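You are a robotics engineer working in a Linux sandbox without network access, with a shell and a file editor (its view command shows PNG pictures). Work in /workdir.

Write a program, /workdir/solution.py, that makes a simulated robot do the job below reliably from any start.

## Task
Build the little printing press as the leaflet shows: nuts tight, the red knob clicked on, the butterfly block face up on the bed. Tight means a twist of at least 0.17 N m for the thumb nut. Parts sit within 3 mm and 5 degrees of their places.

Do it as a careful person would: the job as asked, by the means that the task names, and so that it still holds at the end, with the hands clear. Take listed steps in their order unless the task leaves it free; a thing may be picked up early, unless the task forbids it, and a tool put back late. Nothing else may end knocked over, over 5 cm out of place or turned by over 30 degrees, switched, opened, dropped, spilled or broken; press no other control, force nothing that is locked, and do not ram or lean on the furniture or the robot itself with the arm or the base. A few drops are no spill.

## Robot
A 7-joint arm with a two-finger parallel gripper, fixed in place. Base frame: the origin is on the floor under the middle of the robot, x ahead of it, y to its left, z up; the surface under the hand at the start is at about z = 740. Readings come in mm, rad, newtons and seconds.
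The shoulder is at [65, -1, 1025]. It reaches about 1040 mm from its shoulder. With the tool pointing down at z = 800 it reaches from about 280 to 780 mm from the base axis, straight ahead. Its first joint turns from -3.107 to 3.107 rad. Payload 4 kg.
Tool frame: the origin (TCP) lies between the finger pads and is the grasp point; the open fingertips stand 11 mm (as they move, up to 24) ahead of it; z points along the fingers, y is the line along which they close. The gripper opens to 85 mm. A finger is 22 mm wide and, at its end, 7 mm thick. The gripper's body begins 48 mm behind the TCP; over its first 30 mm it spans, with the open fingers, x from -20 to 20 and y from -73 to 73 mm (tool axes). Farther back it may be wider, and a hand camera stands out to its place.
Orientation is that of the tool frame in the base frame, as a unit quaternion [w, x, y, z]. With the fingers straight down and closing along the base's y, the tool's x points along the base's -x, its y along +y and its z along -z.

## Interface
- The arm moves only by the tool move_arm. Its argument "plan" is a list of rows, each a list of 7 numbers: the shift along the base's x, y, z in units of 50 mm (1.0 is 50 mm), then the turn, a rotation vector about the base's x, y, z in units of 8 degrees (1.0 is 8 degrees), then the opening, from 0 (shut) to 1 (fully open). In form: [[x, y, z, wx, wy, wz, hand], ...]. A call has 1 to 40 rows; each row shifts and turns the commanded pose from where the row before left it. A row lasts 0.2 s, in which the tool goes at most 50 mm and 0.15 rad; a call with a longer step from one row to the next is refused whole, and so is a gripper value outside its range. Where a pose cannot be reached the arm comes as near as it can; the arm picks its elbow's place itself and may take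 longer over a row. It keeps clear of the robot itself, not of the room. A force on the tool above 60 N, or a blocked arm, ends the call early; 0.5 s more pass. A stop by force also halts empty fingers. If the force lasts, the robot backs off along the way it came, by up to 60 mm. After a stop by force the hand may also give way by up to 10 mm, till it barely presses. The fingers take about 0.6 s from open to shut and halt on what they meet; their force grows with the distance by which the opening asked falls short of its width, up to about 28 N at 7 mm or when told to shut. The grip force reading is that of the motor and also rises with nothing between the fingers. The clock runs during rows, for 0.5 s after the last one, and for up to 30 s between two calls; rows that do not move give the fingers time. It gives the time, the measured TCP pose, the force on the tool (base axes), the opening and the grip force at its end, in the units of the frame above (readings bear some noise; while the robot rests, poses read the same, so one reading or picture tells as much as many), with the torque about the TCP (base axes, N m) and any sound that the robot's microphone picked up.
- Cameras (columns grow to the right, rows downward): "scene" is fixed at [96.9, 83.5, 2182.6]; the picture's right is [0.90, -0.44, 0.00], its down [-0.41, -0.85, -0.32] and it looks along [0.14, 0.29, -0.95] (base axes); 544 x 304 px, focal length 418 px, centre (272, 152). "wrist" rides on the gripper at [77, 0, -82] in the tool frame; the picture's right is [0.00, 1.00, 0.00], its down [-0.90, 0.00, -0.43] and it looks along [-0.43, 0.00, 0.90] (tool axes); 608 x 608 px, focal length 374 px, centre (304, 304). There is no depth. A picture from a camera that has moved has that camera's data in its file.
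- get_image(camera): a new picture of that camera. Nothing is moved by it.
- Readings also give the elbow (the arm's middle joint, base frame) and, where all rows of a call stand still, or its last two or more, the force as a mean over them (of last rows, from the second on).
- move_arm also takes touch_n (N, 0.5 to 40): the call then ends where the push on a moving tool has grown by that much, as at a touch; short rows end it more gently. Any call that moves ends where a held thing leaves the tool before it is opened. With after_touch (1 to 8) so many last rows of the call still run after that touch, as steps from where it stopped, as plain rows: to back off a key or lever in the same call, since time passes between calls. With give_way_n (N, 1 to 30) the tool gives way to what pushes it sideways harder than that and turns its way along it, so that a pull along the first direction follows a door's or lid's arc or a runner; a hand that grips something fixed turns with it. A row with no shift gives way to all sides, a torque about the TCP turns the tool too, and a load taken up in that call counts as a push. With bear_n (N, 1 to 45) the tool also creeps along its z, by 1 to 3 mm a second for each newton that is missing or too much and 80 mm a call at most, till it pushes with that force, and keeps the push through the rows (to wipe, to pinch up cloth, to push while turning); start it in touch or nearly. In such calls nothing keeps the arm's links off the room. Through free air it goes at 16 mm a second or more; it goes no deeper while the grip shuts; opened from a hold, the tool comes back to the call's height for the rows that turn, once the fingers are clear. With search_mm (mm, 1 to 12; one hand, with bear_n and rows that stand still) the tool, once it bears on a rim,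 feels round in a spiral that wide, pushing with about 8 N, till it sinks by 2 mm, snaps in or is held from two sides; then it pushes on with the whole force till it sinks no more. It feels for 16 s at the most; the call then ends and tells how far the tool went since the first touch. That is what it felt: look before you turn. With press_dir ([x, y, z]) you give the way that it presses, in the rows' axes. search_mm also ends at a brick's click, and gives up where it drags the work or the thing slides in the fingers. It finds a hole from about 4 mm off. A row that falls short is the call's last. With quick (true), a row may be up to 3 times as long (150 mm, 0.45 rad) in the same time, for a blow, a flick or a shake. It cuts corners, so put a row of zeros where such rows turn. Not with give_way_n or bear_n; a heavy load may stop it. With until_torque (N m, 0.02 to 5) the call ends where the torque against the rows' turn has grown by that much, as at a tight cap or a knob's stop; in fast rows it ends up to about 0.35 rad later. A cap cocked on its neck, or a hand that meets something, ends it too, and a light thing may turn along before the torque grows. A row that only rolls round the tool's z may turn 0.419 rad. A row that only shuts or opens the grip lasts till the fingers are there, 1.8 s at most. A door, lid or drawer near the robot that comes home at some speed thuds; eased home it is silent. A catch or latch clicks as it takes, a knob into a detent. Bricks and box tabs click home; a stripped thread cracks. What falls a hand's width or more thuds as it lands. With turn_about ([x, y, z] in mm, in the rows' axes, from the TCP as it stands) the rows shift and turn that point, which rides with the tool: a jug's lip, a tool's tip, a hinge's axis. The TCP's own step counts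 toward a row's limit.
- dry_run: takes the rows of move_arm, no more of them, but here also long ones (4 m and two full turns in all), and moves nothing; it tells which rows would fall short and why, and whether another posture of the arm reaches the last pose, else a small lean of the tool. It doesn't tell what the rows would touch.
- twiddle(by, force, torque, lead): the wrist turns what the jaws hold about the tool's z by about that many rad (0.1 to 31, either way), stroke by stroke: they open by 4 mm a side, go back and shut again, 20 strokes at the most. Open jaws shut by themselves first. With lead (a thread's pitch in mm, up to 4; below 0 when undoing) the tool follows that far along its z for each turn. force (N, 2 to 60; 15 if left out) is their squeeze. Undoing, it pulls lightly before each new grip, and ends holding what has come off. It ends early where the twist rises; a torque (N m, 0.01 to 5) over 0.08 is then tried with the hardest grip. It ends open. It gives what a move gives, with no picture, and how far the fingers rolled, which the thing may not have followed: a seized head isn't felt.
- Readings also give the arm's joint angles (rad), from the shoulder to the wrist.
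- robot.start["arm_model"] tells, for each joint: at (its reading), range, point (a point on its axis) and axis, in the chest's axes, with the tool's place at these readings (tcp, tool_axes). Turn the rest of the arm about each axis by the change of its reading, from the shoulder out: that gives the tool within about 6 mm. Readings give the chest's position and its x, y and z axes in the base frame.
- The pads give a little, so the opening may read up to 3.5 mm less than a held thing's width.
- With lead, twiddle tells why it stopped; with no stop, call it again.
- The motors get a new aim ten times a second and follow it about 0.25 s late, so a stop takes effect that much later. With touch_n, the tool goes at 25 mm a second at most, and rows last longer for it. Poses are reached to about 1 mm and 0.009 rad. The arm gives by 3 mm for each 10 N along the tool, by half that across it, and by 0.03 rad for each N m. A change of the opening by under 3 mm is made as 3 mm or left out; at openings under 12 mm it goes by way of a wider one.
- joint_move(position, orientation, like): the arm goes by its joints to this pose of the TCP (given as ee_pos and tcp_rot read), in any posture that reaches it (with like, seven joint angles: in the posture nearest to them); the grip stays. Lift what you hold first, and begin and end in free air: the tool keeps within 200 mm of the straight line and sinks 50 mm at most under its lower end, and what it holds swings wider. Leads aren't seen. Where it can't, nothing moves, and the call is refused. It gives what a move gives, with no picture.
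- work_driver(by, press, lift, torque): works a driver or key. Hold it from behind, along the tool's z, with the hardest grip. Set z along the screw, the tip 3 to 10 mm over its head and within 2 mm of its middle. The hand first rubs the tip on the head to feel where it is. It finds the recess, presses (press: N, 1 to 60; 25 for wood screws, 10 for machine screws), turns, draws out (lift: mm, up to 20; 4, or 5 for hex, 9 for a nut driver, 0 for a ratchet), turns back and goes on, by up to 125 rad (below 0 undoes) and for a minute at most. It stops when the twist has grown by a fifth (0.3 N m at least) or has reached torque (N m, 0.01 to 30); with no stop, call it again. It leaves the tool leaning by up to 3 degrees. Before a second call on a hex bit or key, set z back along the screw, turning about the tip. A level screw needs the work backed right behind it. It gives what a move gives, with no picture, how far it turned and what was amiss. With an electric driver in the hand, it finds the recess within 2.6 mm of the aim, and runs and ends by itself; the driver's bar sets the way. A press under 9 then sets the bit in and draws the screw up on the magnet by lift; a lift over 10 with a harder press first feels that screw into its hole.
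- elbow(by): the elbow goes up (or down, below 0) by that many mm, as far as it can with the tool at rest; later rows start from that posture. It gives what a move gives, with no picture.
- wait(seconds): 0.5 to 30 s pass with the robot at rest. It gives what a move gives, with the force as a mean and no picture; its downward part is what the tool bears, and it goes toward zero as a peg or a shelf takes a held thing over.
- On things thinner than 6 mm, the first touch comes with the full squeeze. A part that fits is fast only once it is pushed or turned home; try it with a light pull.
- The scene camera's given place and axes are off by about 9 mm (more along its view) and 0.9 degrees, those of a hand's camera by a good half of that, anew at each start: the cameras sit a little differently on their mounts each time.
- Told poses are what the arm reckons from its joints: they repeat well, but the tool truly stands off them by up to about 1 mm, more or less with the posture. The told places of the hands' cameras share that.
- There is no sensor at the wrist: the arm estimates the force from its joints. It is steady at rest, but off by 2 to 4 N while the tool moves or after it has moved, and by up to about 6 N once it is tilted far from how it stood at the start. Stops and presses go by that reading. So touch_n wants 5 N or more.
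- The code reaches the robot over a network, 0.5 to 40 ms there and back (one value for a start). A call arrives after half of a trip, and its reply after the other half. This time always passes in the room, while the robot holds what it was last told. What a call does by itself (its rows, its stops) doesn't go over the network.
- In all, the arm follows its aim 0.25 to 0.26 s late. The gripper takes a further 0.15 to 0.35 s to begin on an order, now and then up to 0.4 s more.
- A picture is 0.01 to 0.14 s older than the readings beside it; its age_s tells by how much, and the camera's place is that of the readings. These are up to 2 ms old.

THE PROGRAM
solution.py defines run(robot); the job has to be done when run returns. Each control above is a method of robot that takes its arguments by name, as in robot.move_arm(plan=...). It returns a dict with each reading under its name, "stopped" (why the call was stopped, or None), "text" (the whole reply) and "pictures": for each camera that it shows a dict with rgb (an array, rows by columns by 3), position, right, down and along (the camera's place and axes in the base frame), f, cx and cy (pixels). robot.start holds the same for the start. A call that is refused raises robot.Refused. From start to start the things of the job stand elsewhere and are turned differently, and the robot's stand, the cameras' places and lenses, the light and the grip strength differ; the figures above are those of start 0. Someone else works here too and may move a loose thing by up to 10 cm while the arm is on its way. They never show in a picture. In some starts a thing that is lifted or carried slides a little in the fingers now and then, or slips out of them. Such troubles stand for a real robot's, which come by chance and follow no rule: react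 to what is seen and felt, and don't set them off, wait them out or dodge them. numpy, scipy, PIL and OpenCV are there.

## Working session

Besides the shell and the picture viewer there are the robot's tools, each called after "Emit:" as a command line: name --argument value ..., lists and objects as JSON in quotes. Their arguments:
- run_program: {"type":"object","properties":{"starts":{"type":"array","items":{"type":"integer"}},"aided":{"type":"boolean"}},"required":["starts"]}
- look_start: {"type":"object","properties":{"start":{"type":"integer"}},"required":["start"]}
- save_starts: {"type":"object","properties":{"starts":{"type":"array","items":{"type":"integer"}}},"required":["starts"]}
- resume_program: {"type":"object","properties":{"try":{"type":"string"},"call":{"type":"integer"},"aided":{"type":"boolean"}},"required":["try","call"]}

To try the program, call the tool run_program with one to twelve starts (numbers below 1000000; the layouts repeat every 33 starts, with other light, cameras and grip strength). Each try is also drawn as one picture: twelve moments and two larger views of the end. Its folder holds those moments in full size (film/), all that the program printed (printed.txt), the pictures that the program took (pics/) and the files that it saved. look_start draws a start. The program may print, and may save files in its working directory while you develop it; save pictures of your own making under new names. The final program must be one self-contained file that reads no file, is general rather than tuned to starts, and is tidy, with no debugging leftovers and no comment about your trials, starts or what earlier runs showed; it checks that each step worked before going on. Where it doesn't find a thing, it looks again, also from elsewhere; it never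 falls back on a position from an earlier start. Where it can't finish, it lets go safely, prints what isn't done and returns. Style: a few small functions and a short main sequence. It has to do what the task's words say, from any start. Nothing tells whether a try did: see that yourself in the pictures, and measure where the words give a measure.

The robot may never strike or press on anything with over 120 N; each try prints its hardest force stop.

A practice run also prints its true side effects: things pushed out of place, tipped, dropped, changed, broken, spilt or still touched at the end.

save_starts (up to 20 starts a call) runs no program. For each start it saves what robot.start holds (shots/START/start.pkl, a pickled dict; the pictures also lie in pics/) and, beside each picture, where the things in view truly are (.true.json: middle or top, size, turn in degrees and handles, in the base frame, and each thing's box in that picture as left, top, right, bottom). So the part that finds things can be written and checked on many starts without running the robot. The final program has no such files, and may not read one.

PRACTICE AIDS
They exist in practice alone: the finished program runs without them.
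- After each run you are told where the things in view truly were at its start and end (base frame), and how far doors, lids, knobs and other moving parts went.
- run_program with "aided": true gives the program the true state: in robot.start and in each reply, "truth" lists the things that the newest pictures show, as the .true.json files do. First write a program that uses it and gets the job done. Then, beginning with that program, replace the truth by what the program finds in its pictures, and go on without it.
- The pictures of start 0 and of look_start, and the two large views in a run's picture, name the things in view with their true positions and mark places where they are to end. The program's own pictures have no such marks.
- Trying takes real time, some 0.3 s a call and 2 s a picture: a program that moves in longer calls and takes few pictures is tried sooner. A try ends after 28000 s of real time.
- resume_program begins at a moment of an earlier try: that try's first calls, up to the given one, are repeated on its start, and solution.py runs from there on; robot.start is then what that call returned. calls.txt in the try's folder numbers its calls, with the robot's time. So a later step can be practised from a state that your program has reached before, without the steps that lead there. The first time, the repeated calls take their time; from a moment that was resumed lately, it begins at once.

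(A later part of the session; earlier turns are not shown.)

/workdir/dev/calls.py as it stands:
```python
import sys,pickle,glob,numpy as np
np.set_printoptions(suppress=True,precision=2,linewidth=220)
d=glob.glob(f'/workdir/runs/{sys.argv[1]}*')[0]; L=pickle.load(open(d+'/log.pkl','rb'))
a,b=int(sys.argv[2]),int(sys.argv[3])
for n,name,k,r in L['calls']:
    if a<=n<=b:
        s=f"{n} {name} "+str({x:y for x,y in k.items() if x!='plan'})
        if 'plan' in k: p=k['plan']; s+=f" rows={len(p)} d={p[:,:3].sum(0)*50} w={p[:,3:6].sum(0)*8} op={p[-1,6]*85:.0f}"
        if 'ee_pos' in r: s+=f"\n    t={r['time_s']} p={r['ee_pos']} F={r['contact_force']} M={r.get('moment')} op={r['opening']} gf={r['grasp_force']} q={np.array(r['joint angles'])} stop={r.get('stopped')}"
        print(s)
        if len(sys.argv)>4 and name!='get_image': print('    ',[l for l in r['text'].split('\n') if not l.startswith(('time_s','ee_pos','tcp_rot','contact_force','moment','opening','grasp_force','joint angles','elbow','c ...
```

```bash
cd /workdir && python dev/calls.py 025_start249 683 692 t | grep -v "joints allow a turn about the tool's z of: .[-0-9., ]*.\"]$" | cut -c1-200; python - <<'E'
import pickle,glob,numpy as np
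np.set_printoptions(suppress=True,precision=1,linewidth=200)
for d in sorted(glob.glob('/workdir/runs/02[45]*/log.pkl')):
    L=pickle.load(open(d,'rb')); C=[c for c in L['calls'] if 'ee_pos' in c[3]]; out=[]
    gf=np.median([c[3]['grasp_force'] for c in C if 20<c[3]['opening']<24 and c[3]['grasp_force']>10] or [0])
    for a,b in zip(C,C[1:]):
        if b[1]=='twiddle' and b[3]['fingers rolled']<15.5 and (b[3].get('strokes',0)>3):
            dp=np.subtract(b[3]['ee_pos'],a[3]['ee_pos'])
            out.append(f"{b[3]['fingers rolled']:.1f}/{b[3]['strokes']}{'T' if 'torque' in (b[3]['stopped'] or '') else ''} z{a[3]['ee_pos'][2]:.0f} d{np.hypot(*dp[:2]):.0f},{dp[2]:.0f}")
    print(d[14:26],gf,' | '.join(out))
E
```

```text
683 move_arm {} rows=7 d=[ -0.     0.08 -42.18] w=[-0.01  0.03  0.  ] op=31
    t=1818.5 p=[405.6, 395.9, 897.8] F=[1.9, -0.2, 1.4] M=[0.24, 0.23, 0.07] op=31.6 gf=0.1 q=[ 0.72  0.66 -0.23  1.44  0.15  1.06 -0.12] stop=None
684 twiddle {'by': 31, 'lead': 1, 'torque': 0.3}
    t=1880.4 p=[405.0, 395.7, 896.0] F=[2.6, -0.2, 2.2] M=[0.16, 0.35, 0.01] op=34.4 gf=0.0 q=[ 1.3   0.74  0.79  1.48 -0.55  1.16 -3.06] stop=None
     ['mean force: [2.67, -0.23, 1.98]', 'fingers rolled: 16.057', 'strokes: 6']
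685 move_arm {} rows=28 d=[0. 0. 0.] w=[ -1.83  -0.01 221.33] op=34
    t=1886.5 p=[405.0, 395.1, 895.9] F=[2.8, -0.4, 1.0] M=[0.22, 0.28, 0.04] op=34.4 gf=0.1 q=[ 0.78  0.64 -0.12  1.46  0.09  1.04  0.3 ] stop=None
686 move_arm {} rows=2 d=[0.8  0.45 1.89] w=[-0.04  0.5   0.  ] op=34
    t=1887.4 p=[406.1, 395.6, 898.0] F=[3.0, 0.0, 1.0] M=[0.23, 0.24, 0.0] op=34.4 gf=0.1 q=[ 0.77  0.65 -0.13  1.44  0.09  1.05  0.3 ] stop=None
687 twiddle {'by': 31, 'lead': 1, 'torque': 0.3}
    t=1949.5 p=[405.4, 395.9, 895.9] F=[3.4, 0.0, 0.7] M=[0.12, 0.28, -0.02] op=34.8 gf=0.0 q=[ 1.29  0.74  0.78  1.46 -0.53  1.17 -3.06] stop=None
     ['mean force: [3.52, -0.09, 0.71]', 'fingers rolled: 16.406', 'strokes: 6']
688 move_arm {} rows=28 d=[0. 0. 0.] w=[ -0.67   2.57 221.2 ] op=35
    t=1955.6 p=[405.1, 396.1, 896.4] F=[3.4, -0.7, 0.8] M=[0.21, 0.41, 0.08] op=34.8 gf=0.1 q=[ 0.78  0.66 -0.14  1.43  0.11  1.07  0.29] stop=None
689 move_arm {} rows=2 d=[ 0.47  0.05 -0.12] w=[ 0.69  0.16 -0.  ] op=35
    t=1956.5 p=[405.9, 396.0, 896.2] F=[3.2, -1.2, 1.9] M=[0.25, 0.33, -0.03] op=34.8 gf=0.0 q=[ 0.77  0.65 -0.14  1.44  0.11  1.06  0.3 ] stop=None
690 twiddle {'by': 31, 'lead': 1, 'torque': 0.3}
    t=2018.3 p=[393.9, 401.1, 889.8] F=[2.5, -0.4, 0.4] M=[0.15, 0.54, 0.08] op=0.0 gf=23.4 q=[ 1.25  0.71  0.67  1.49 -0.47  1.11  1.63] stop=the grip shut on nothing
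     ['mean force: [1.91, -0.44, 0.07]', 'fingers rolled: 8.029', 'strokes: 6', 'stopped: the grip shut on nothing']
691 move_arm {} rows=7 d=[0. 0. 0.] w=[ -0.32   0.4  -47.38] op=0
    t=2020.2 p=[392.9, 401.1, 889.8] F=[0.9, 0.7, 1.3] M=[0.18, 0.39, -0.06] op=0.0 gf=23.7 q=[ 1.35  0.76  0.86  1.5  -0.62  1.17  0.91] stop=None
692 move_arm {} rows=3 d=[12.15 -5.1   5.47] w=[-0.5  -0.43 -0.  ] op=0
    t=2021.3 p=[393.4, 401.0, 889.9] F=[-15.0, 4.8, -4.9] M=[0.13, 0.55, -0.14] op=0.0 gf=23.2 q=[ 1.33  0.77  0.85  1.47 -0.61  1.2   0.91] stop=None
024_start198 40.75 
024_start206 40.75 5.3/4T z898 d0,-0 | 5.4/4T z897 d0,-1 | 5.0/4T z898 d1,-0 | 5.4/4T z897 d0,0
024_start210 24.8 10.3/9T z895 d1,-0 | 5.6/4T z895 d1,-1 | 9.1/8 z897 d0,-0 | 12.1/9T z897 d0,-0 | 5.9/4T z895 d1,-1
024_start213 40.7 5.4/4T z898 d1,-1 | 5.7/4T z898 d1,-0 | 6.1/4T z898 d1,1 | 5.4/4T z897 d1,0
024_start216 32.9 5.8/4T z894 d1,-1 | 6.1/4T z895 d0,0 | 6.7/7T z896 d1,-0
024_start219 36.8 6.1/4T z896 d0,-1 | 5.4/4T z897 d0,-0 | 5.7/4T z897 d1,-0 | 5.9/4T z895 d1,-0
024_start221 43.8 5.4/4T z896 d1,-1 | 5.9/4T z895 d1,-1 | 6.3/4T z896 d1,-0 | 5.4/4T z897 d1,0
024_start223 32.7 9.0/7 z897 d1,0 | 6.2/4T z896 d0,2 | 8.7/9 z897 d0,-1 | 13.3/9 z897 d2,-0 | 9.0/9 z898 d1,-1 | 8.9/9T z897 d1,1
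024_start225 27.8 13.3/7 z897 d0,-0 | 7.0/6T z898 d1,-0 | 13.1/7 z901 d1,-1 | 6.2/6 z900 d1,4 | 7.5/7T z897 d0,-1 | 10.3/9T z896 d1,-1
024_start227 38.8 5.4/4T z896 d1,-1 | 5.4/4T z896 d0,-0 | 5.4/4T z898 d0,-0
025_start239 37.9 
025_start242 41.8 5.6/4T z896 d1,0 | 6.1/4T z896 d3,-0 | 6.1/4T z896 d2,-1 | 6.1/4T z896 d0,-0
025_start245 43.8 
025_start249 28.8 5.4/4T z896 d1,-0 | 1.9/4T z897 d0,-0 | 8.0/6 z896 d18,-9 | 12.8/7 z897 d2,-1 | 6.7/7T z896 d1,-0 | 8.0/6 z896 d13,-6
025_start252 31.8 6.1/4T z897 d2,-1 | 6.2/8 z898 d1,-1 | 9.0/9 z896 d1,-1 | 4.6/5T z896 d0,-0 | 11.9/8 z896 d2,-2 | 5.6/4T z896 d2,-1 | 10.1/8 z897 d0,-2
025_start256 34.8 5.0/4T z895 d1,-1 | 5.1/4T z895 d0,-1 | 5.0/4T z896 d1,-1 | 5.2/4T z896 d1,-1
025_start259 0.0 
025_start260 29.8 8.3/7 z896 d0,0 | 4.9/5T z895 d1,-0 | 6.1/5T z896 d0,-1 | 5.4/4T z896 d2,-1 | 10.0/8 z896 d1,-1 | 1.3/4T z895 d1,-0
025_start261 44.8 5.0/4T z895 d1,-0 | 5.0/4T z896 d1,-1 | 5.0/4T z896 d1,-1 | 5.0/4T z896 d1,-1
025_start263 29.7 6.7/7T z896 d1,-0 | 10.1/8T z897 d1,-1 | 10.3/8 z896 d2,-1 | 8.1/7T z896 d2,-1 | 9.5/9 z896 d1,-1 | 5.4/7T z895 d0,-1
```

```bash
cd /workdir && ls && wc -l src/*.py && cat build.sh
```

```text
build.sh
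dev
pics
runs
shots
solution.py
src
src_024
start0
tab.py
tab2.py
  154 src/10_geometry.py
  128 src/20_parts.py
  135 src/30_arm.py
  134 src/40_fit.py
  145 src/45_detect.py
  152 src/50_cell.py
  141 src/60_plan.py
  319 src/70_skills.py
   56 src/80_main.py
 1364 total
Base plate stands on feet (z3.7..15.3); cradles 16 high at x 200,-260,341; bearing model refined; strokes int8 (271 MB peak). dev/end.py RUN = true end offsets; dev/m_drop.py = drop test; real slides ~2.3mm down or ~10deg
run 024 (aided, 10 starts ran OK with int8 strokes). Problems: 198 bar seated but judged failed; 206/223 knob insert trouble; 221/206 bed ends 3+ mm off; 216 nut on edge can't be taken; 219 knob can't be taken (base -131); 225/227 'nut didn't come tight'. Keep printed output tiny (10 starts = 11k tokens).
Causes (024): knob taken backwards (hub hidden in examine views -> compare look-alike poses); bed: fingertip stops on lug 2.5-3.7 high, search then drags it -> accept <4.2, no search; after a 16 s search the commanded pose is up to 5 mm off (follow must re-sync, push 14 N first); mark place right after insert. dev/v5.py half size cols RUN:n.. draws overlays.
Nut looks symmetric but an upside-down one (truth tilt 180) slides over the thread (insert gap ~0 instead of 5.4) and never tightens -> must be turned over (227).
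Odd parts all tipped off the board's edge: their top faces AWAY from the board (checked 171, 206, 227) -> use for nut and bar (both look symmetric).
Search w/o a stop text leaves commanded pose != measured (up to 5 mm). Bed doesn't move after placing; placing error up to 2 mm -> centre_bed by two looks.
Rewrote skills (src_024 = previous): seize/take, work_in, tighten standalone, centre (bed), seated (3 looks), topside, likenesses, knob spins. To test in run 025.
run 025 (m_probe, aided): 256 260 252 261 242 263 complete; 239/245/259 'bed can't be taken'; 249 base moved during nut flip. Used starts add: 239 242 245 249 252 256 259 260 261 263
#!/bin/bash
# build.sh [dev main file] [python assignments]  -> solution.py
cd /workdir
python - "$@" <<'PY'
import sys,glob
s="\n\n".join(open(f).read().strip("\n")+"\n" for f in sorted(glob.glob("src/*.py")))
if len(sys.argv)>1:
    s+=open("dev/hook.py").read()+"\nSTATE=None\nLAST=15\n"
    for a in sys.argv[2:]:
        if a.startswith("resume="):
            import pickle,base64
            folder,step=a[7:].split(":")
            st=[x for x in pickle.load(open(glob.glob(f"runs/{folder}*/log.pkl")[0],"rb"))["states"] if x["step"]==eval(step)][-1]
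            print("resume at call",st["n"]); s+=f"STATE={base64.b64encode(pickle.dumps(st))!r}\n"
        else: s+=a+"\n"
    s+=open(sys.argv[1]).read()
open("solution.py","w").write(s)
PY
```

```bash
cd /workdir && cat src/10_geometry.py src/20_parts.py src/30_arm.py
```

```text
"""Builds the little printing press: finds each part with the hand camera, fits its model, and puts it in place."""
from contextlib import suppress
from functools import cached_property, lru_cache
from itertools import islice, product

import cv2
import numpy as np
from numpy.linalg import inv, norm
from scipy.spatial import ConvexHull
from scipy.spatial.transform import Rotation

# ---------------------------------------------------------------- geometry (mm, degrees, 4 x 4 poses)

X, Y, Z = np.eye(3)


def unit(v):
    return v / np.maximum(norm(v, axis=-1, keepdims=True), 1e-9)


def pose(at=(0, 0, 0), turn=(0, 0, 0)):
    """A pose from a place and a rotation vector or a rotation matrix."""
    T = np.eye(4)
    T[:3, :3] = turn if np.ndim(turn) == 2 else cv2.Rodrigues(np.radians(np.array(turn, float)))[0]
    T[:3, 3] = at
    return T


def axes(at, y, z):
    return pose(at, np.array([np.cross(y, z), y, z]).T)


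def apply(T, points):
    return np.asarray(points, float) @ T[:3, :3].T + T[:3, 3]


def rotvec(T):
    return Rotation.from_matrix(T[:3, :3]).as_rotvec(degrees=True)


def offset(A, B):
    """The shift and the turn that take pose A to pose B."""
    return np.r_[B[:3, 3] - A[:3, 3], rotvec(B @ inv(A))]


def apart(A, B):
    return norm(A[:3, 3] - B[:3, 3])


def nudge(T, step):
    return pose(T[:3, 3] + step[:3], pose(turn=step[3:])[:3, :3] @ T[:3, :3])


def heading(v):
    return np.degrees(np.arctan2(v[1], v[0]))


def angle(a, b):
    return np.degrees(np.arctan2(norm(np.cross(a, b)), a @ b))


def swing(a, b):
    """The shortest turn that takes direction a to direction b."""
    return unit(np.cross(a, b) + 1e-7 * np.cross(a, (1, 2, 0))) * angle(a, b)


def box(x, y, z):
    """Corners of a box; each side is a (from, to) pair or a centred length."""
    return np.array(list(product(*[s if np.ndim(s) else (-s / 2, s / 2) for s in (x, y, z)])), float)


def ring(diameter, z, at=(0, 0), sides=32):
    a = np.arange(sides) * 2 * np.pi / sides
    return np.c_[at[0] + diameter / 2 * np.cos(a), at[1] + diameter / 2 * np.sin(a), np.full(sides, z)]


def rod(diameter, z0, z1, at=(0, 0), sides=32):
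    return np.r_[ring(diameter, z0, at, sides), ring(diameter, z1, at, sides)]


def shaft(diameter, x0, x1):
    return rod(diameter, x0, x1)[:, ::-1]


class Shape:
    """A union of convex solids with closed lines drawn on them, and points along all its edges."""

    def __init__(self, solids, lines=(), spacing=2.0):
        self.solids, self.corners, self.planes = solids, np.concatenate(solids), []
        edges = [(a, b, n, n, 0) for line, n in lines for a, b in zip(line, np.roll(line, 1, 0))]
        for corners in solids:
            hull = ConvexHull(corners)
            self.planes.append(np.unique(hull.equations.round(5) + 0.0, axis=0))
            for i, (face, others) in enumerate(zip(hull.simplices, hull.neighbors)):
                for k, j in enumerate(others):
                    m, n = hull.equations[[i, j], :3]
                    if i < j and m @ n < 0.9999:
                        edges.append((corners[face[k - 1]], corners[face[k - 2]], m, n, 1))
        rows = []
        for a, b, m, n, solid in edges:
            count = int(np.ceil(norm(b - a) / spacing))
            rows += [np.r_[a + (b - a) * (k + 0.5) / count, (b - a) / count, m, n, solid] for k in range(count)]
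        points, steps, left, right, solid = np.split(np.array(rows), (3, 6, 9, 12), axis=1)
        drawn, corner = solid[:, 0] == 0, (left * right).sum(1) < 0.8
        filled = np.array([self.distance(points + 0.2 * unit(d)) < 0 for d in (left + right, left - right, right - left)])
        keep = drawn | ~filled.any(0) | (corner & (filled.sum(0) == 2) & ~filled[0])
        self.points, self.steps, self.left, self.right = points[keep], steps[keep], left[keep], right[keep]
        self.sharp = (drawn | corner)[keep]
        sparse = points[np.unique((points / 3).round(), axis=0, return_index=True)[1]]
        self.probes = np.r_[self.corners, sparse, [corners.mean(0) for corners in solids]]
        self.low, self.high = self.corners.min(0), self.corners.max(0)

    def distance(self, points):
        return np.min([(points @ p[:, :3].T + p[:, 3]).max(1) for p in self.planes], axis=0)

    def crossings(self, points, rays):
        """For each solid, after how many of their lengths the rays from the points enter it and leave it."""
        for p in self.planes:
            slope = rays @ p[:, :3].T + 1e-9
            t = -(points @ p[:, :3].T + p[:, 3] + 0.15) / slope
            yield np.where(slope < 0, t, 0).max(1, initial=0), np.where(slope > 0, t, 1).min(1, initial=1)

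    def hides(self, points, eye):
        return np.any([enter < leave for enter, leave in self.crossings(points, eye - points)], axis=0)

    def edges(self, eye):
        """Which edge points show from the eye."""
        a, b = (((eye - self.points) * n).sum(1) > 0 for n in (self.left, self.right))
        index = np.flatnonzero((a != b) | (self.sharp & a & b))
        return index[~self.hides(self.points[index], eye)]


def clearance(shape, T, obstacles, enough=12.0):
    """The least gap between a shape and some (shape, pose) obstacles, counted up to `enough`."""
    gap = enough
    for other, U in obstacles:
        for a, b, M in ((shape, other, inv(U) @ T), (other, shape, inv(T) @ U)):
            points = apply(M, a.probes)
            points = points[((points > b.low - gap) & (points < b.high + gap)).all(1)]
            if len(points):
                gap = min(gap, b.distance(points).min())
    return gap


def relief(points, obstacles, ceiling=900.0):
    """The points, set down from the ceiling on whatever lies under them."""
    above = points.reshape(-1, 3) * (1, 1, 0) + Z * ceiling
    fall = np.ones(len(above))
    for shape, T in obstacles:
        corners = apply(T, shape.corners)
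        near = ((above > corners.min(0)) & (above < corners.max(0)))[:, :2].all(1)
        for enter, leave in shape.crossings(apply(inv(T), above[near]), -ceiling * T[2, :3]):
            fall[near] = np.minimum(fall[near], np.where(enter < leave, enter, 1))
    return (above - ceiling * fall[:, None] * Z).reshape(points.shape)
# ---------------------------------------------------------------- the hand and the parts

SIDES = (-1, 1)
TABLE_TOP, BOARD_TOP = 740.0, 749.0
MOUNT = pose((77, 0, -81.8), Rotation.from_matrix([[0, -0.9028, -0.43], [1, 0, 0], [0, -0.43, 0.9028]]).as_matrix())


def fingertip(opening):
    """How far the fingertips stand ahead of the TCP."""
    return np.sqrt(57.15 ** 2 - (opening / 2 - 4.9) ** 2) - 32


@lru_cache(None)
def jaws(opening):
    """The fingers and the palm: what the camera sees of the hand."""
    t, h = fingertip(opening), opening / 2
    finger = [box(22, (h, h + 7.5), (t - 38, t)), box(16, (h + 7, h + 13), (t - 45, t - 7)),
              box(28, (h, h + 13), (t - 52, t - 38)),
              np.r_[box(18, (h + 13, h + 31), (t - 58, t - 43)), box(18, (54, 70), (-96, -80))],
              np.r_[box(39, (h - 2, h + 12), (t - 56, t - 50)), box(39, (8, 18), (-86, -78))]]
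    palm = np.r_[box(34, 30, (-49, -48)), box(34, 86, (-105, -75))]
    return Shape(finger + [solid * (1, -1, 1) for solid in finger] + [palm], spacing=50)


@lru_cache(None)
def hand(opening):
    return Shape(jaws(opening).solids + [rod(84, -320, -104, sides=8), box((-57, -30), 44, (-123, -83)),
                                         box((60, 105), 44, (-118, -78)), box((0, 80), 104, (-176, -147))], spacing=3)


def grasp(point, closing, approach, width, depth):
    """The tool's pose with the fingertips `depth` past the point."""
    return axes(point + approach * (depth - fingertip(width)), closing, approach)


def leaning(towards, degrees):
    return np.sin(np.radians(degrees)) * towards - np.cos(np.radians(degrees)) * Z


def holes(diameter, height, places):
    return [(ring(diameter, s * height / 2, at), s * Z) for s in SIDES for at in places]


class Kind:
    """A kind of part. Its own z is up, as it sits in the press.

    grip, grasps: the width and the grasps that put it in place; pinches: (point, closing axis, width) for moving it;
    rests: directions that may point up; turns: axes of half turns that leave it as it was; axis: that of a round part;
    spins: the turns about that axis with which it may go in; entry: the length of its way into its place;
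    seat: how much of that may be left where it counts as in; tips: a lean from which it settles upright by itself.
    """

    def __init__(self, name, shape, colours, rests, grip=0, grasps=(), pinches=(), turns=(), axis=None,
                 spins=(), entry=0, seat=4, tips=0):
        self.name, self.shape, self.colours, self.grip, self.axis = name, shape, colours, grip, axis
        self.entry, self.seat, self.tips = entry, seat, tips
        self.grasps = [g @ pose(turn=Z * a) for g in grasps for a in (0, 180)]
        self.pinches, self.rests = pinches, unit(np.array(rests, float))
        self.turns = [np.eye(4)] + [pose(turn=t * 180) for t in turns]
        self.spins = [pose(turn=axis * a) for a in spins] or [T for T in self.turns if T[2, 2] > 0]
        extent = shape.high - shape.low
        self.size = norm(extent)
        self.likenesses = [pose(turn=R) for R in Rotation.create_group("O").as_matrix()
                           if np.allclose(abs(R) @ extent, extent, atol=3)]


# Ranges of log(red / green), log(green / blue) and log(brightness), each counted from the colour of the board.
TEAL, NAVY = ((-2, -0.22), (-0.32, 0.1), (-4, 1)), ((-2, -0.22), (-2, -0.33), (-4, 1))
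BLUE, RED = ((-2, -0.25), (-0.6, -0.2), (-4, 1)), ((0.3, 3), (-0.5, 0.15), (-4, 1))
BRASS, WHITE = ((-0.2, 0.32), (0.25, 3), (-4, 1)), ((-0.2, -0.05), (-0.4, -0.13), (-0.2, 1))
STEEL, BLACK = ((-0.2, -0.03), (-0.3, -0.06), (-1.3, -0.1)), ((-0.2, -0.03), (-0.3, -0.08), (-4, -0.45))

WING = [(0, 3), (4, 6.6), (10, 12), (16, 14.2), (19.2, 13.5), (19.9, 10.5), (16.6, 4.2), (11.6, 0), (10, -1.2),
        (12.4, -3), (13.2, -6.5), (11.7, -10.8), (7, -12.8), (3, -11.3), (0.8, -7)]
BUTTERFLY = np.array([(x, y, 5) for x, y in WING] + [(-x, y, 5) for x, y in WING[:0:-1]])
POSTS = [(44.5 * a, 25 * b) for a in SIDES for b in SIDES]
O, OVER, ROUND = np.zeros(3), pose(turn=X * 180), [pose(turn=Z * a)[:3, 0] for a in range(0, 180, 15)]
PANELS = [(np.array([(x, y, 0), (x + 100.7, y, 0), (x + 100.7, y + 86, 0), (x, y + 86, 0)]), Z)
          for x, y in ((-201.4, 15), (-100.7, 101), (0, 15), (100.7, 101))]

TABLE = Shape([box(3000, 3000, (-100, -9))], spacing=500)
BOARD = Shape([box(780, 330, (-9, 0))], spacing=4)
CRADLES = Shape([box((x - w, x + w), (-107, -63), (0, 16)) for x, w in ((200, 30), (-260, 30), (341, 15))], spacing=4)
LEAFLET = Shape([box(420, (6, 303), (-12, 0))], PANELS, spacing=6)
BASE = Kind("base", Shape([box(100, 100, (0, 3.7)), box(159.5, 169.5, (3.7, 15.3))]
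                          + [rod(5.8, 15.3, 128, at, 16) for at in POSTS]
                          + [box(71.5, (59.8 * s, 68.2 * s), (15.3, 55.5)) for s in SIDES]
                          + [box((30.3 * a, 35.8 * a), (59.8 * s, 68.2 * s), (55.5, 60.5)) for a in SIDES for s in SIDES],
                          spacing=2.5), [BLACK, STEEL], [Z], turns=[Z])
FRAME = Kind("side frame",
             Shape([box(23.6, 71.6, (-46.5, -41.5)), box(13.7, 15, (-41.5, -27.7))]
                   + [box(13.7, (7.5 * s, 35.8 * s), (-41.5, 46.5)) for s in SIDES], holes(7.4, 93, [(0, -25), (0, 25)])),
             [TEAL], [Z, (1, 0, -0.056), Y], 72, [grasp(Z * 46.5, Y, -Z, 72, 18)],
             [(Z * z, Y, 72) for z in (0, 25)] + [(Y * y + Z * z, X, 14) for y in (-22, 22) for z in (0, 25)]
             + [(Z * 36, X, 14)], [Z], entry=113)
DRIVE = Kind("drive roller", Shape([shaft(30, -35.5, 35.5), shaft(13.8, -54, -35.5), shaft(13.8, 35.5, 54),
                                    shaft(8.8, 54, 68.3)]),
             [STEEL], [Z], 30, [grasp(O, Y, -Z, 30, 5.5)], [(O, Y, 30)], axis=X, entry=82)
BED = Kind("bed", Shape([box(57.6, 179.6, 8)], spacing=3), [WHITE], [Z], 58,
           [grasp(Y * 46.8 * s, X, leaning(-Y * s, 8), 58, 0.8) for s in SIDES], [(O, X, 58)], [X, Y, Z], entry=5)
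ROLLER = Kind("top roller", Shape([shaft(29.6, -35.5, 35.5)] + [shaft(13.8, 35.5 * s, 54 * s) for s in SIDES]),
              [NAVY], [Z], 30, [grasp(O, Y, -Z, 30, 5.5)], [(O, Y, 30)], [Z], axis=X, entry=44)
BEARING = Kind("bearing block",
               Shape([box(13, 13.9, (-10.7, -1.2)), box(15.3, 13.9, (-1.2, 10.7))]
                     + [box((7.65 * s, 10.15 * s), 21.4, (-1.2, 10.7)) for s in SIDES], spacing=1.2),
               [BRASS], [Z, -Z, X, Y, (0.93, 0, 0.36), (0, 0.93, 0.36)], 21, [grasp(Z * 11, X, -Z, 21, 9)],
               [(Z * 4, X, 21), (Z * 4, Y, 22)], [Z], entry=22, tips=12)
BAR = Kind("bridge bar", Shape([box(13.7, 71.8, 10)], holes(7.4, 10, [(0, -25), (0, 25)])),
           [RED], [Z, X, (0.37, 0, 0.93), (0, 0.18, 1)], 14, [grasp(O, X, -Z, 14, 3)],
           [(O, X, 14), (O, Y, 72), (O, Z, 10)], [Z], entry=20, tips=30)
NUT = Kind("thumb nut", Shape([rod(23, -6.5, 6.5)], holes(6.4, 13, [(0, 0)]), 1.5),
           [BRASS], [Z, X, (0.55, 0, 0.84)], 23, [grasp(O, d, -Z, 23, 3.5) for d in ROUND],
           [(O, d, 23) for d in ROUND] + [(O, Z, 13)], axis=Z, spins=range(0, 360, 30), entry=10, seat=7.5, tips=30)
KNOB = Kind("knob", Shape([shaft(43, -8, 8), shaft(20, -13.2, -8)], [(ring(10.6, -13.2)[:, ::-1], -X)]),
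            [RED], [Z, X, -X], 44, [grasp(O, Y, leaning(-X, a), 44, 6) for a in (25, 15, 10, 35)],
            [(O, Y, 44), (Z * 13, X, 16)], axis=X, spins=(0, -20, 20), entry=14, seat=7)
BLOCK = Kind("butterfly block", Shape([box(45.7, 45.7, 10)], [(BUTTERFLY, Z)]),
             [BLUE, BRASS], [Z, -Z], 46, [grasp(Y * -4, X, -Z, 46, 3), grasp(Y * -4, X, leaning(Y, 8), 46, 1.8)],
             [(O, X, 46), (O, Y, 46)])

# The leaflet's steps in their order: a kind and its place in the frame of the base.
STEPS = ([(FRAME, (44.5 * s, 0, 62.5)) for s in SIDES]
         + [(DRIVE, (0, 0, 41)), (BED, (0, 0, 60)), (ROLLER, (0, 0, 79))]
         + [(BEARING, (44.5 * s, 0, 97)) for s in SIDES] + [(BAR, (44.5 * s, 0, 114)) for s in SIDES]
         + [(NUT, (*POSTS[i], 125.5)) for i in (0, 3, 1, 2)]
         + [(KNOB, (68, 0, 41)), (BLOCK, (0, -55, 69))])


# ---------------------------------------------------------------- the arm

SHOULDER = np.array([60.0, 0.0, 1025.0])
UPPER_ARM, FOREARM, WRIST_TO_TCP = 420.8, 314.3, 309.5


class Trouble(Exception):
    pass


def bearing(point):
    return heading(point - SHOULDER)


def down(head, lean=0.0):
    """The tool pointing down with the camera's side towards `head`, the fingers leaning that way by `lean`."""
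    return pose(turn=Z * head) @ pose(turn=X * 180) @ pose(turn=Y * lean)


def posture(T):
    """With the elbow up: the distance from shoulder to wrist, and the angles of the last three joints."""
    w = T[:3, 3] - WRIST_TO_TCP * T[:3, 2] - SHOULDER
    d, side = norm(w), unit(np.cross(Z, w))
    bend = np.arccos(np.clip((UPPER_ARM ** 2 + d ** 2 - FOREARM ** 2) / (2 * UPPER_ARM * d), -1, 1))
    forearm = unit(w - UPPER_ARM / d * (np.cos(bend) * w + np.sin(bend) * np.cross(w, side)))
    hinge = unit(np.cross(forearm, T[:3, 2]))
    return d, angle(hinge, side), angle(forearm, T[:3, 2]), heading((-hinge @ T[:3, 1], hinge @ T[:3, 0]))


def reachable(T):
    span, twist, flex, roll = posture(T)
    return 250 < span < 723.5 and twist < 100 and 15 < flex < 110 and abs(roll) < 160


def polar(T):
    """Bearing, radius, height, tilt and roll: a straight line in these keeps the last joint off its stop."""
    local = pose(turn=-Z * bearing(T[:3, 3])) @ T
    tilt, roll = swing(-Z, local[:3, 2]), posture(T)[3]
    spin = heading((pose(turn=-tilt) @ local)[:3, 0])
    radius = norm((T[:3, 3] - SHOULDER)[:2])
    return np.r_[bearing(T[:3, 3]), radius, T[2, 3], tilt[:2], roll + (spin - roll + 180) % 360 - 180]


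def arc(A, B):
    a, b = polar(A), polar(B)
    count = 1 + int(max(np.abs(b - a) / (4, 40, 40, 7, 7, 7)))
    return [pose((*SHOULDER[:2], 0), Z * c[0]) @ pose((c[1], 0, c[2]), (c[3], c[4], 0)) @ down(c[5])
            for c in np.linspace(a, b, count + 1)[1:]]


class Arm:
    """T is the tool's measured pose, aim the commanded one, from which the rows count."""

    def __init__(self, robot):
        self.robot, self.opening, self.heard = robot, 85.0, ""
        self.read(robot.start)
        self.aim = self.T

    def read(self, reply):
        self.reply, self.heard = reply, self.heard + str(reply.get("heard") or "")
        self.T = pose(reply["ee_pos"], Rotation.from_quat(np.roll(reply["tcp_rot"], -1)).as_matrix())
        return reply

    def fail(self, why):
        self.aim = self.T
        raise Trouble(why)

    def send(self, steps, expected="as much as was asked", **options):
        """Runs the rows; tells whether the expected kind of stop ended them."""
        plan = [[*map(float, step / (50, 50, 50, 8, 8, 8)), float(self.opening) / 85] for step in steps]
        for i in range(0, len(plan), 40):
            reply = self.read(self.robot.move_arm(plan=plan[i:i + 40], **options))
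            if "out of reach" in reply["text"] or reply["stopped"] and expected not in reply["stopped"]:
                self.fail(reply["stopped"] or "a pose is out of reach")
            if reply["stopped"]:
                return True
        return False

    def rows(self, path, step):
        for B in path:
            d, self.aim = offset(self.aim, B), B
            count = 1 + int(max(norm(d[:3]) / step, norm(d[3:]) / 8.4))
            yield from [d / count] * count

    def follow(self, path, step=40.0, rest=0):
        """Moves through the poses in free air; where it ends off the last one, goes there from where it stands."""
        for _ in range(3):
            self.send([*self.rows(path, step)] + [np.zeros(6)] * rest)
            lag = offset(self.aim, self.T)
            if norm(lag[:3]) < (2.5 if rest else 6) and norm(lag[3:]) < 4:
                self.aim = nudge(self.aim, lag / 4)
                return
            note("LAG", np.round(lag, 1), rest)
            self.aim, path, step, rest = self.T if rest else self.aim, path[-1:], 10, 2
        self.fail("the arm didn't get to its aim")

    def shift(self, by, step=10):
        self.follow([pose(by) @ self.aim], step)

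    def push(self, by, force):
        """Moves straight on till the tool meets the force; tells whether it did."""
        count = 1 + int(norm(by) / 40)
        touched = self.send([np.r_[by / count, O]] * count, touch_n=force)
        self.aim = pose(unit(by) * (unit(by) @ offset(self.aim, self.T)[:3]) if touched else by) @ self.aim
        return touched

    def feel(self, way):
        """Bears that way on a rim and feels round for the hole."""
        self.send([np.zeros(6)] * 3, expected="", bear_n=9, search_mm=3, press_dir=way.tolist())
        self.aim = self.T

    def grip(self, opening):
        self.opening = min(opening, 85)
        self.send([np.zeros(6)] * 3)
        return self.reply["opening"]

    def screw(self, torque):
        """Turns a nut on for a while and rolls the wrist back; gives the turn and whether the torque was reached."""
        reply = self.read(self.robot.twiddle(by=31, lead=1, torque=torque))
        self.aim, self.opening = self.T, reply["opening"]
        rolls = np.linspace(0, np.degrees(0.8 - reply["joint angles"][6]), 4)[1:]
        self.follow([self.aim @ pose(turn=-Z * roll) for roll in rolls], rest=1)
        return reply["fingers rolled"], "torque" in (reply["stopped"] or "")

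    def wound(self):
        """Whether the arm has got into a posture in which a joint may run into its stop."""
        return abs(self.reply["joint angles"][2]) > 1.2 or abs(self.reply["joint angles"][4]) > 2.2

    def unwind(self, T):
        """Goes to a pose close by with the elbow up, where the arm finds a way to."""
        like = np.radians([bearing(T[:3, 3]), 20, 0, 85, 0, 80, posture(T)[3]])
        turn = np.roll(Rotation.from_matrix(T[:3, :3]).as_quat(), 1)
        with suppress(self.robot.Refused):
            self.read(self.robot.joint_move(position=T[:3, 3].tolist(), orientation=turn.tolist(), like=like.tolist()))
        self.aim = self.T
```

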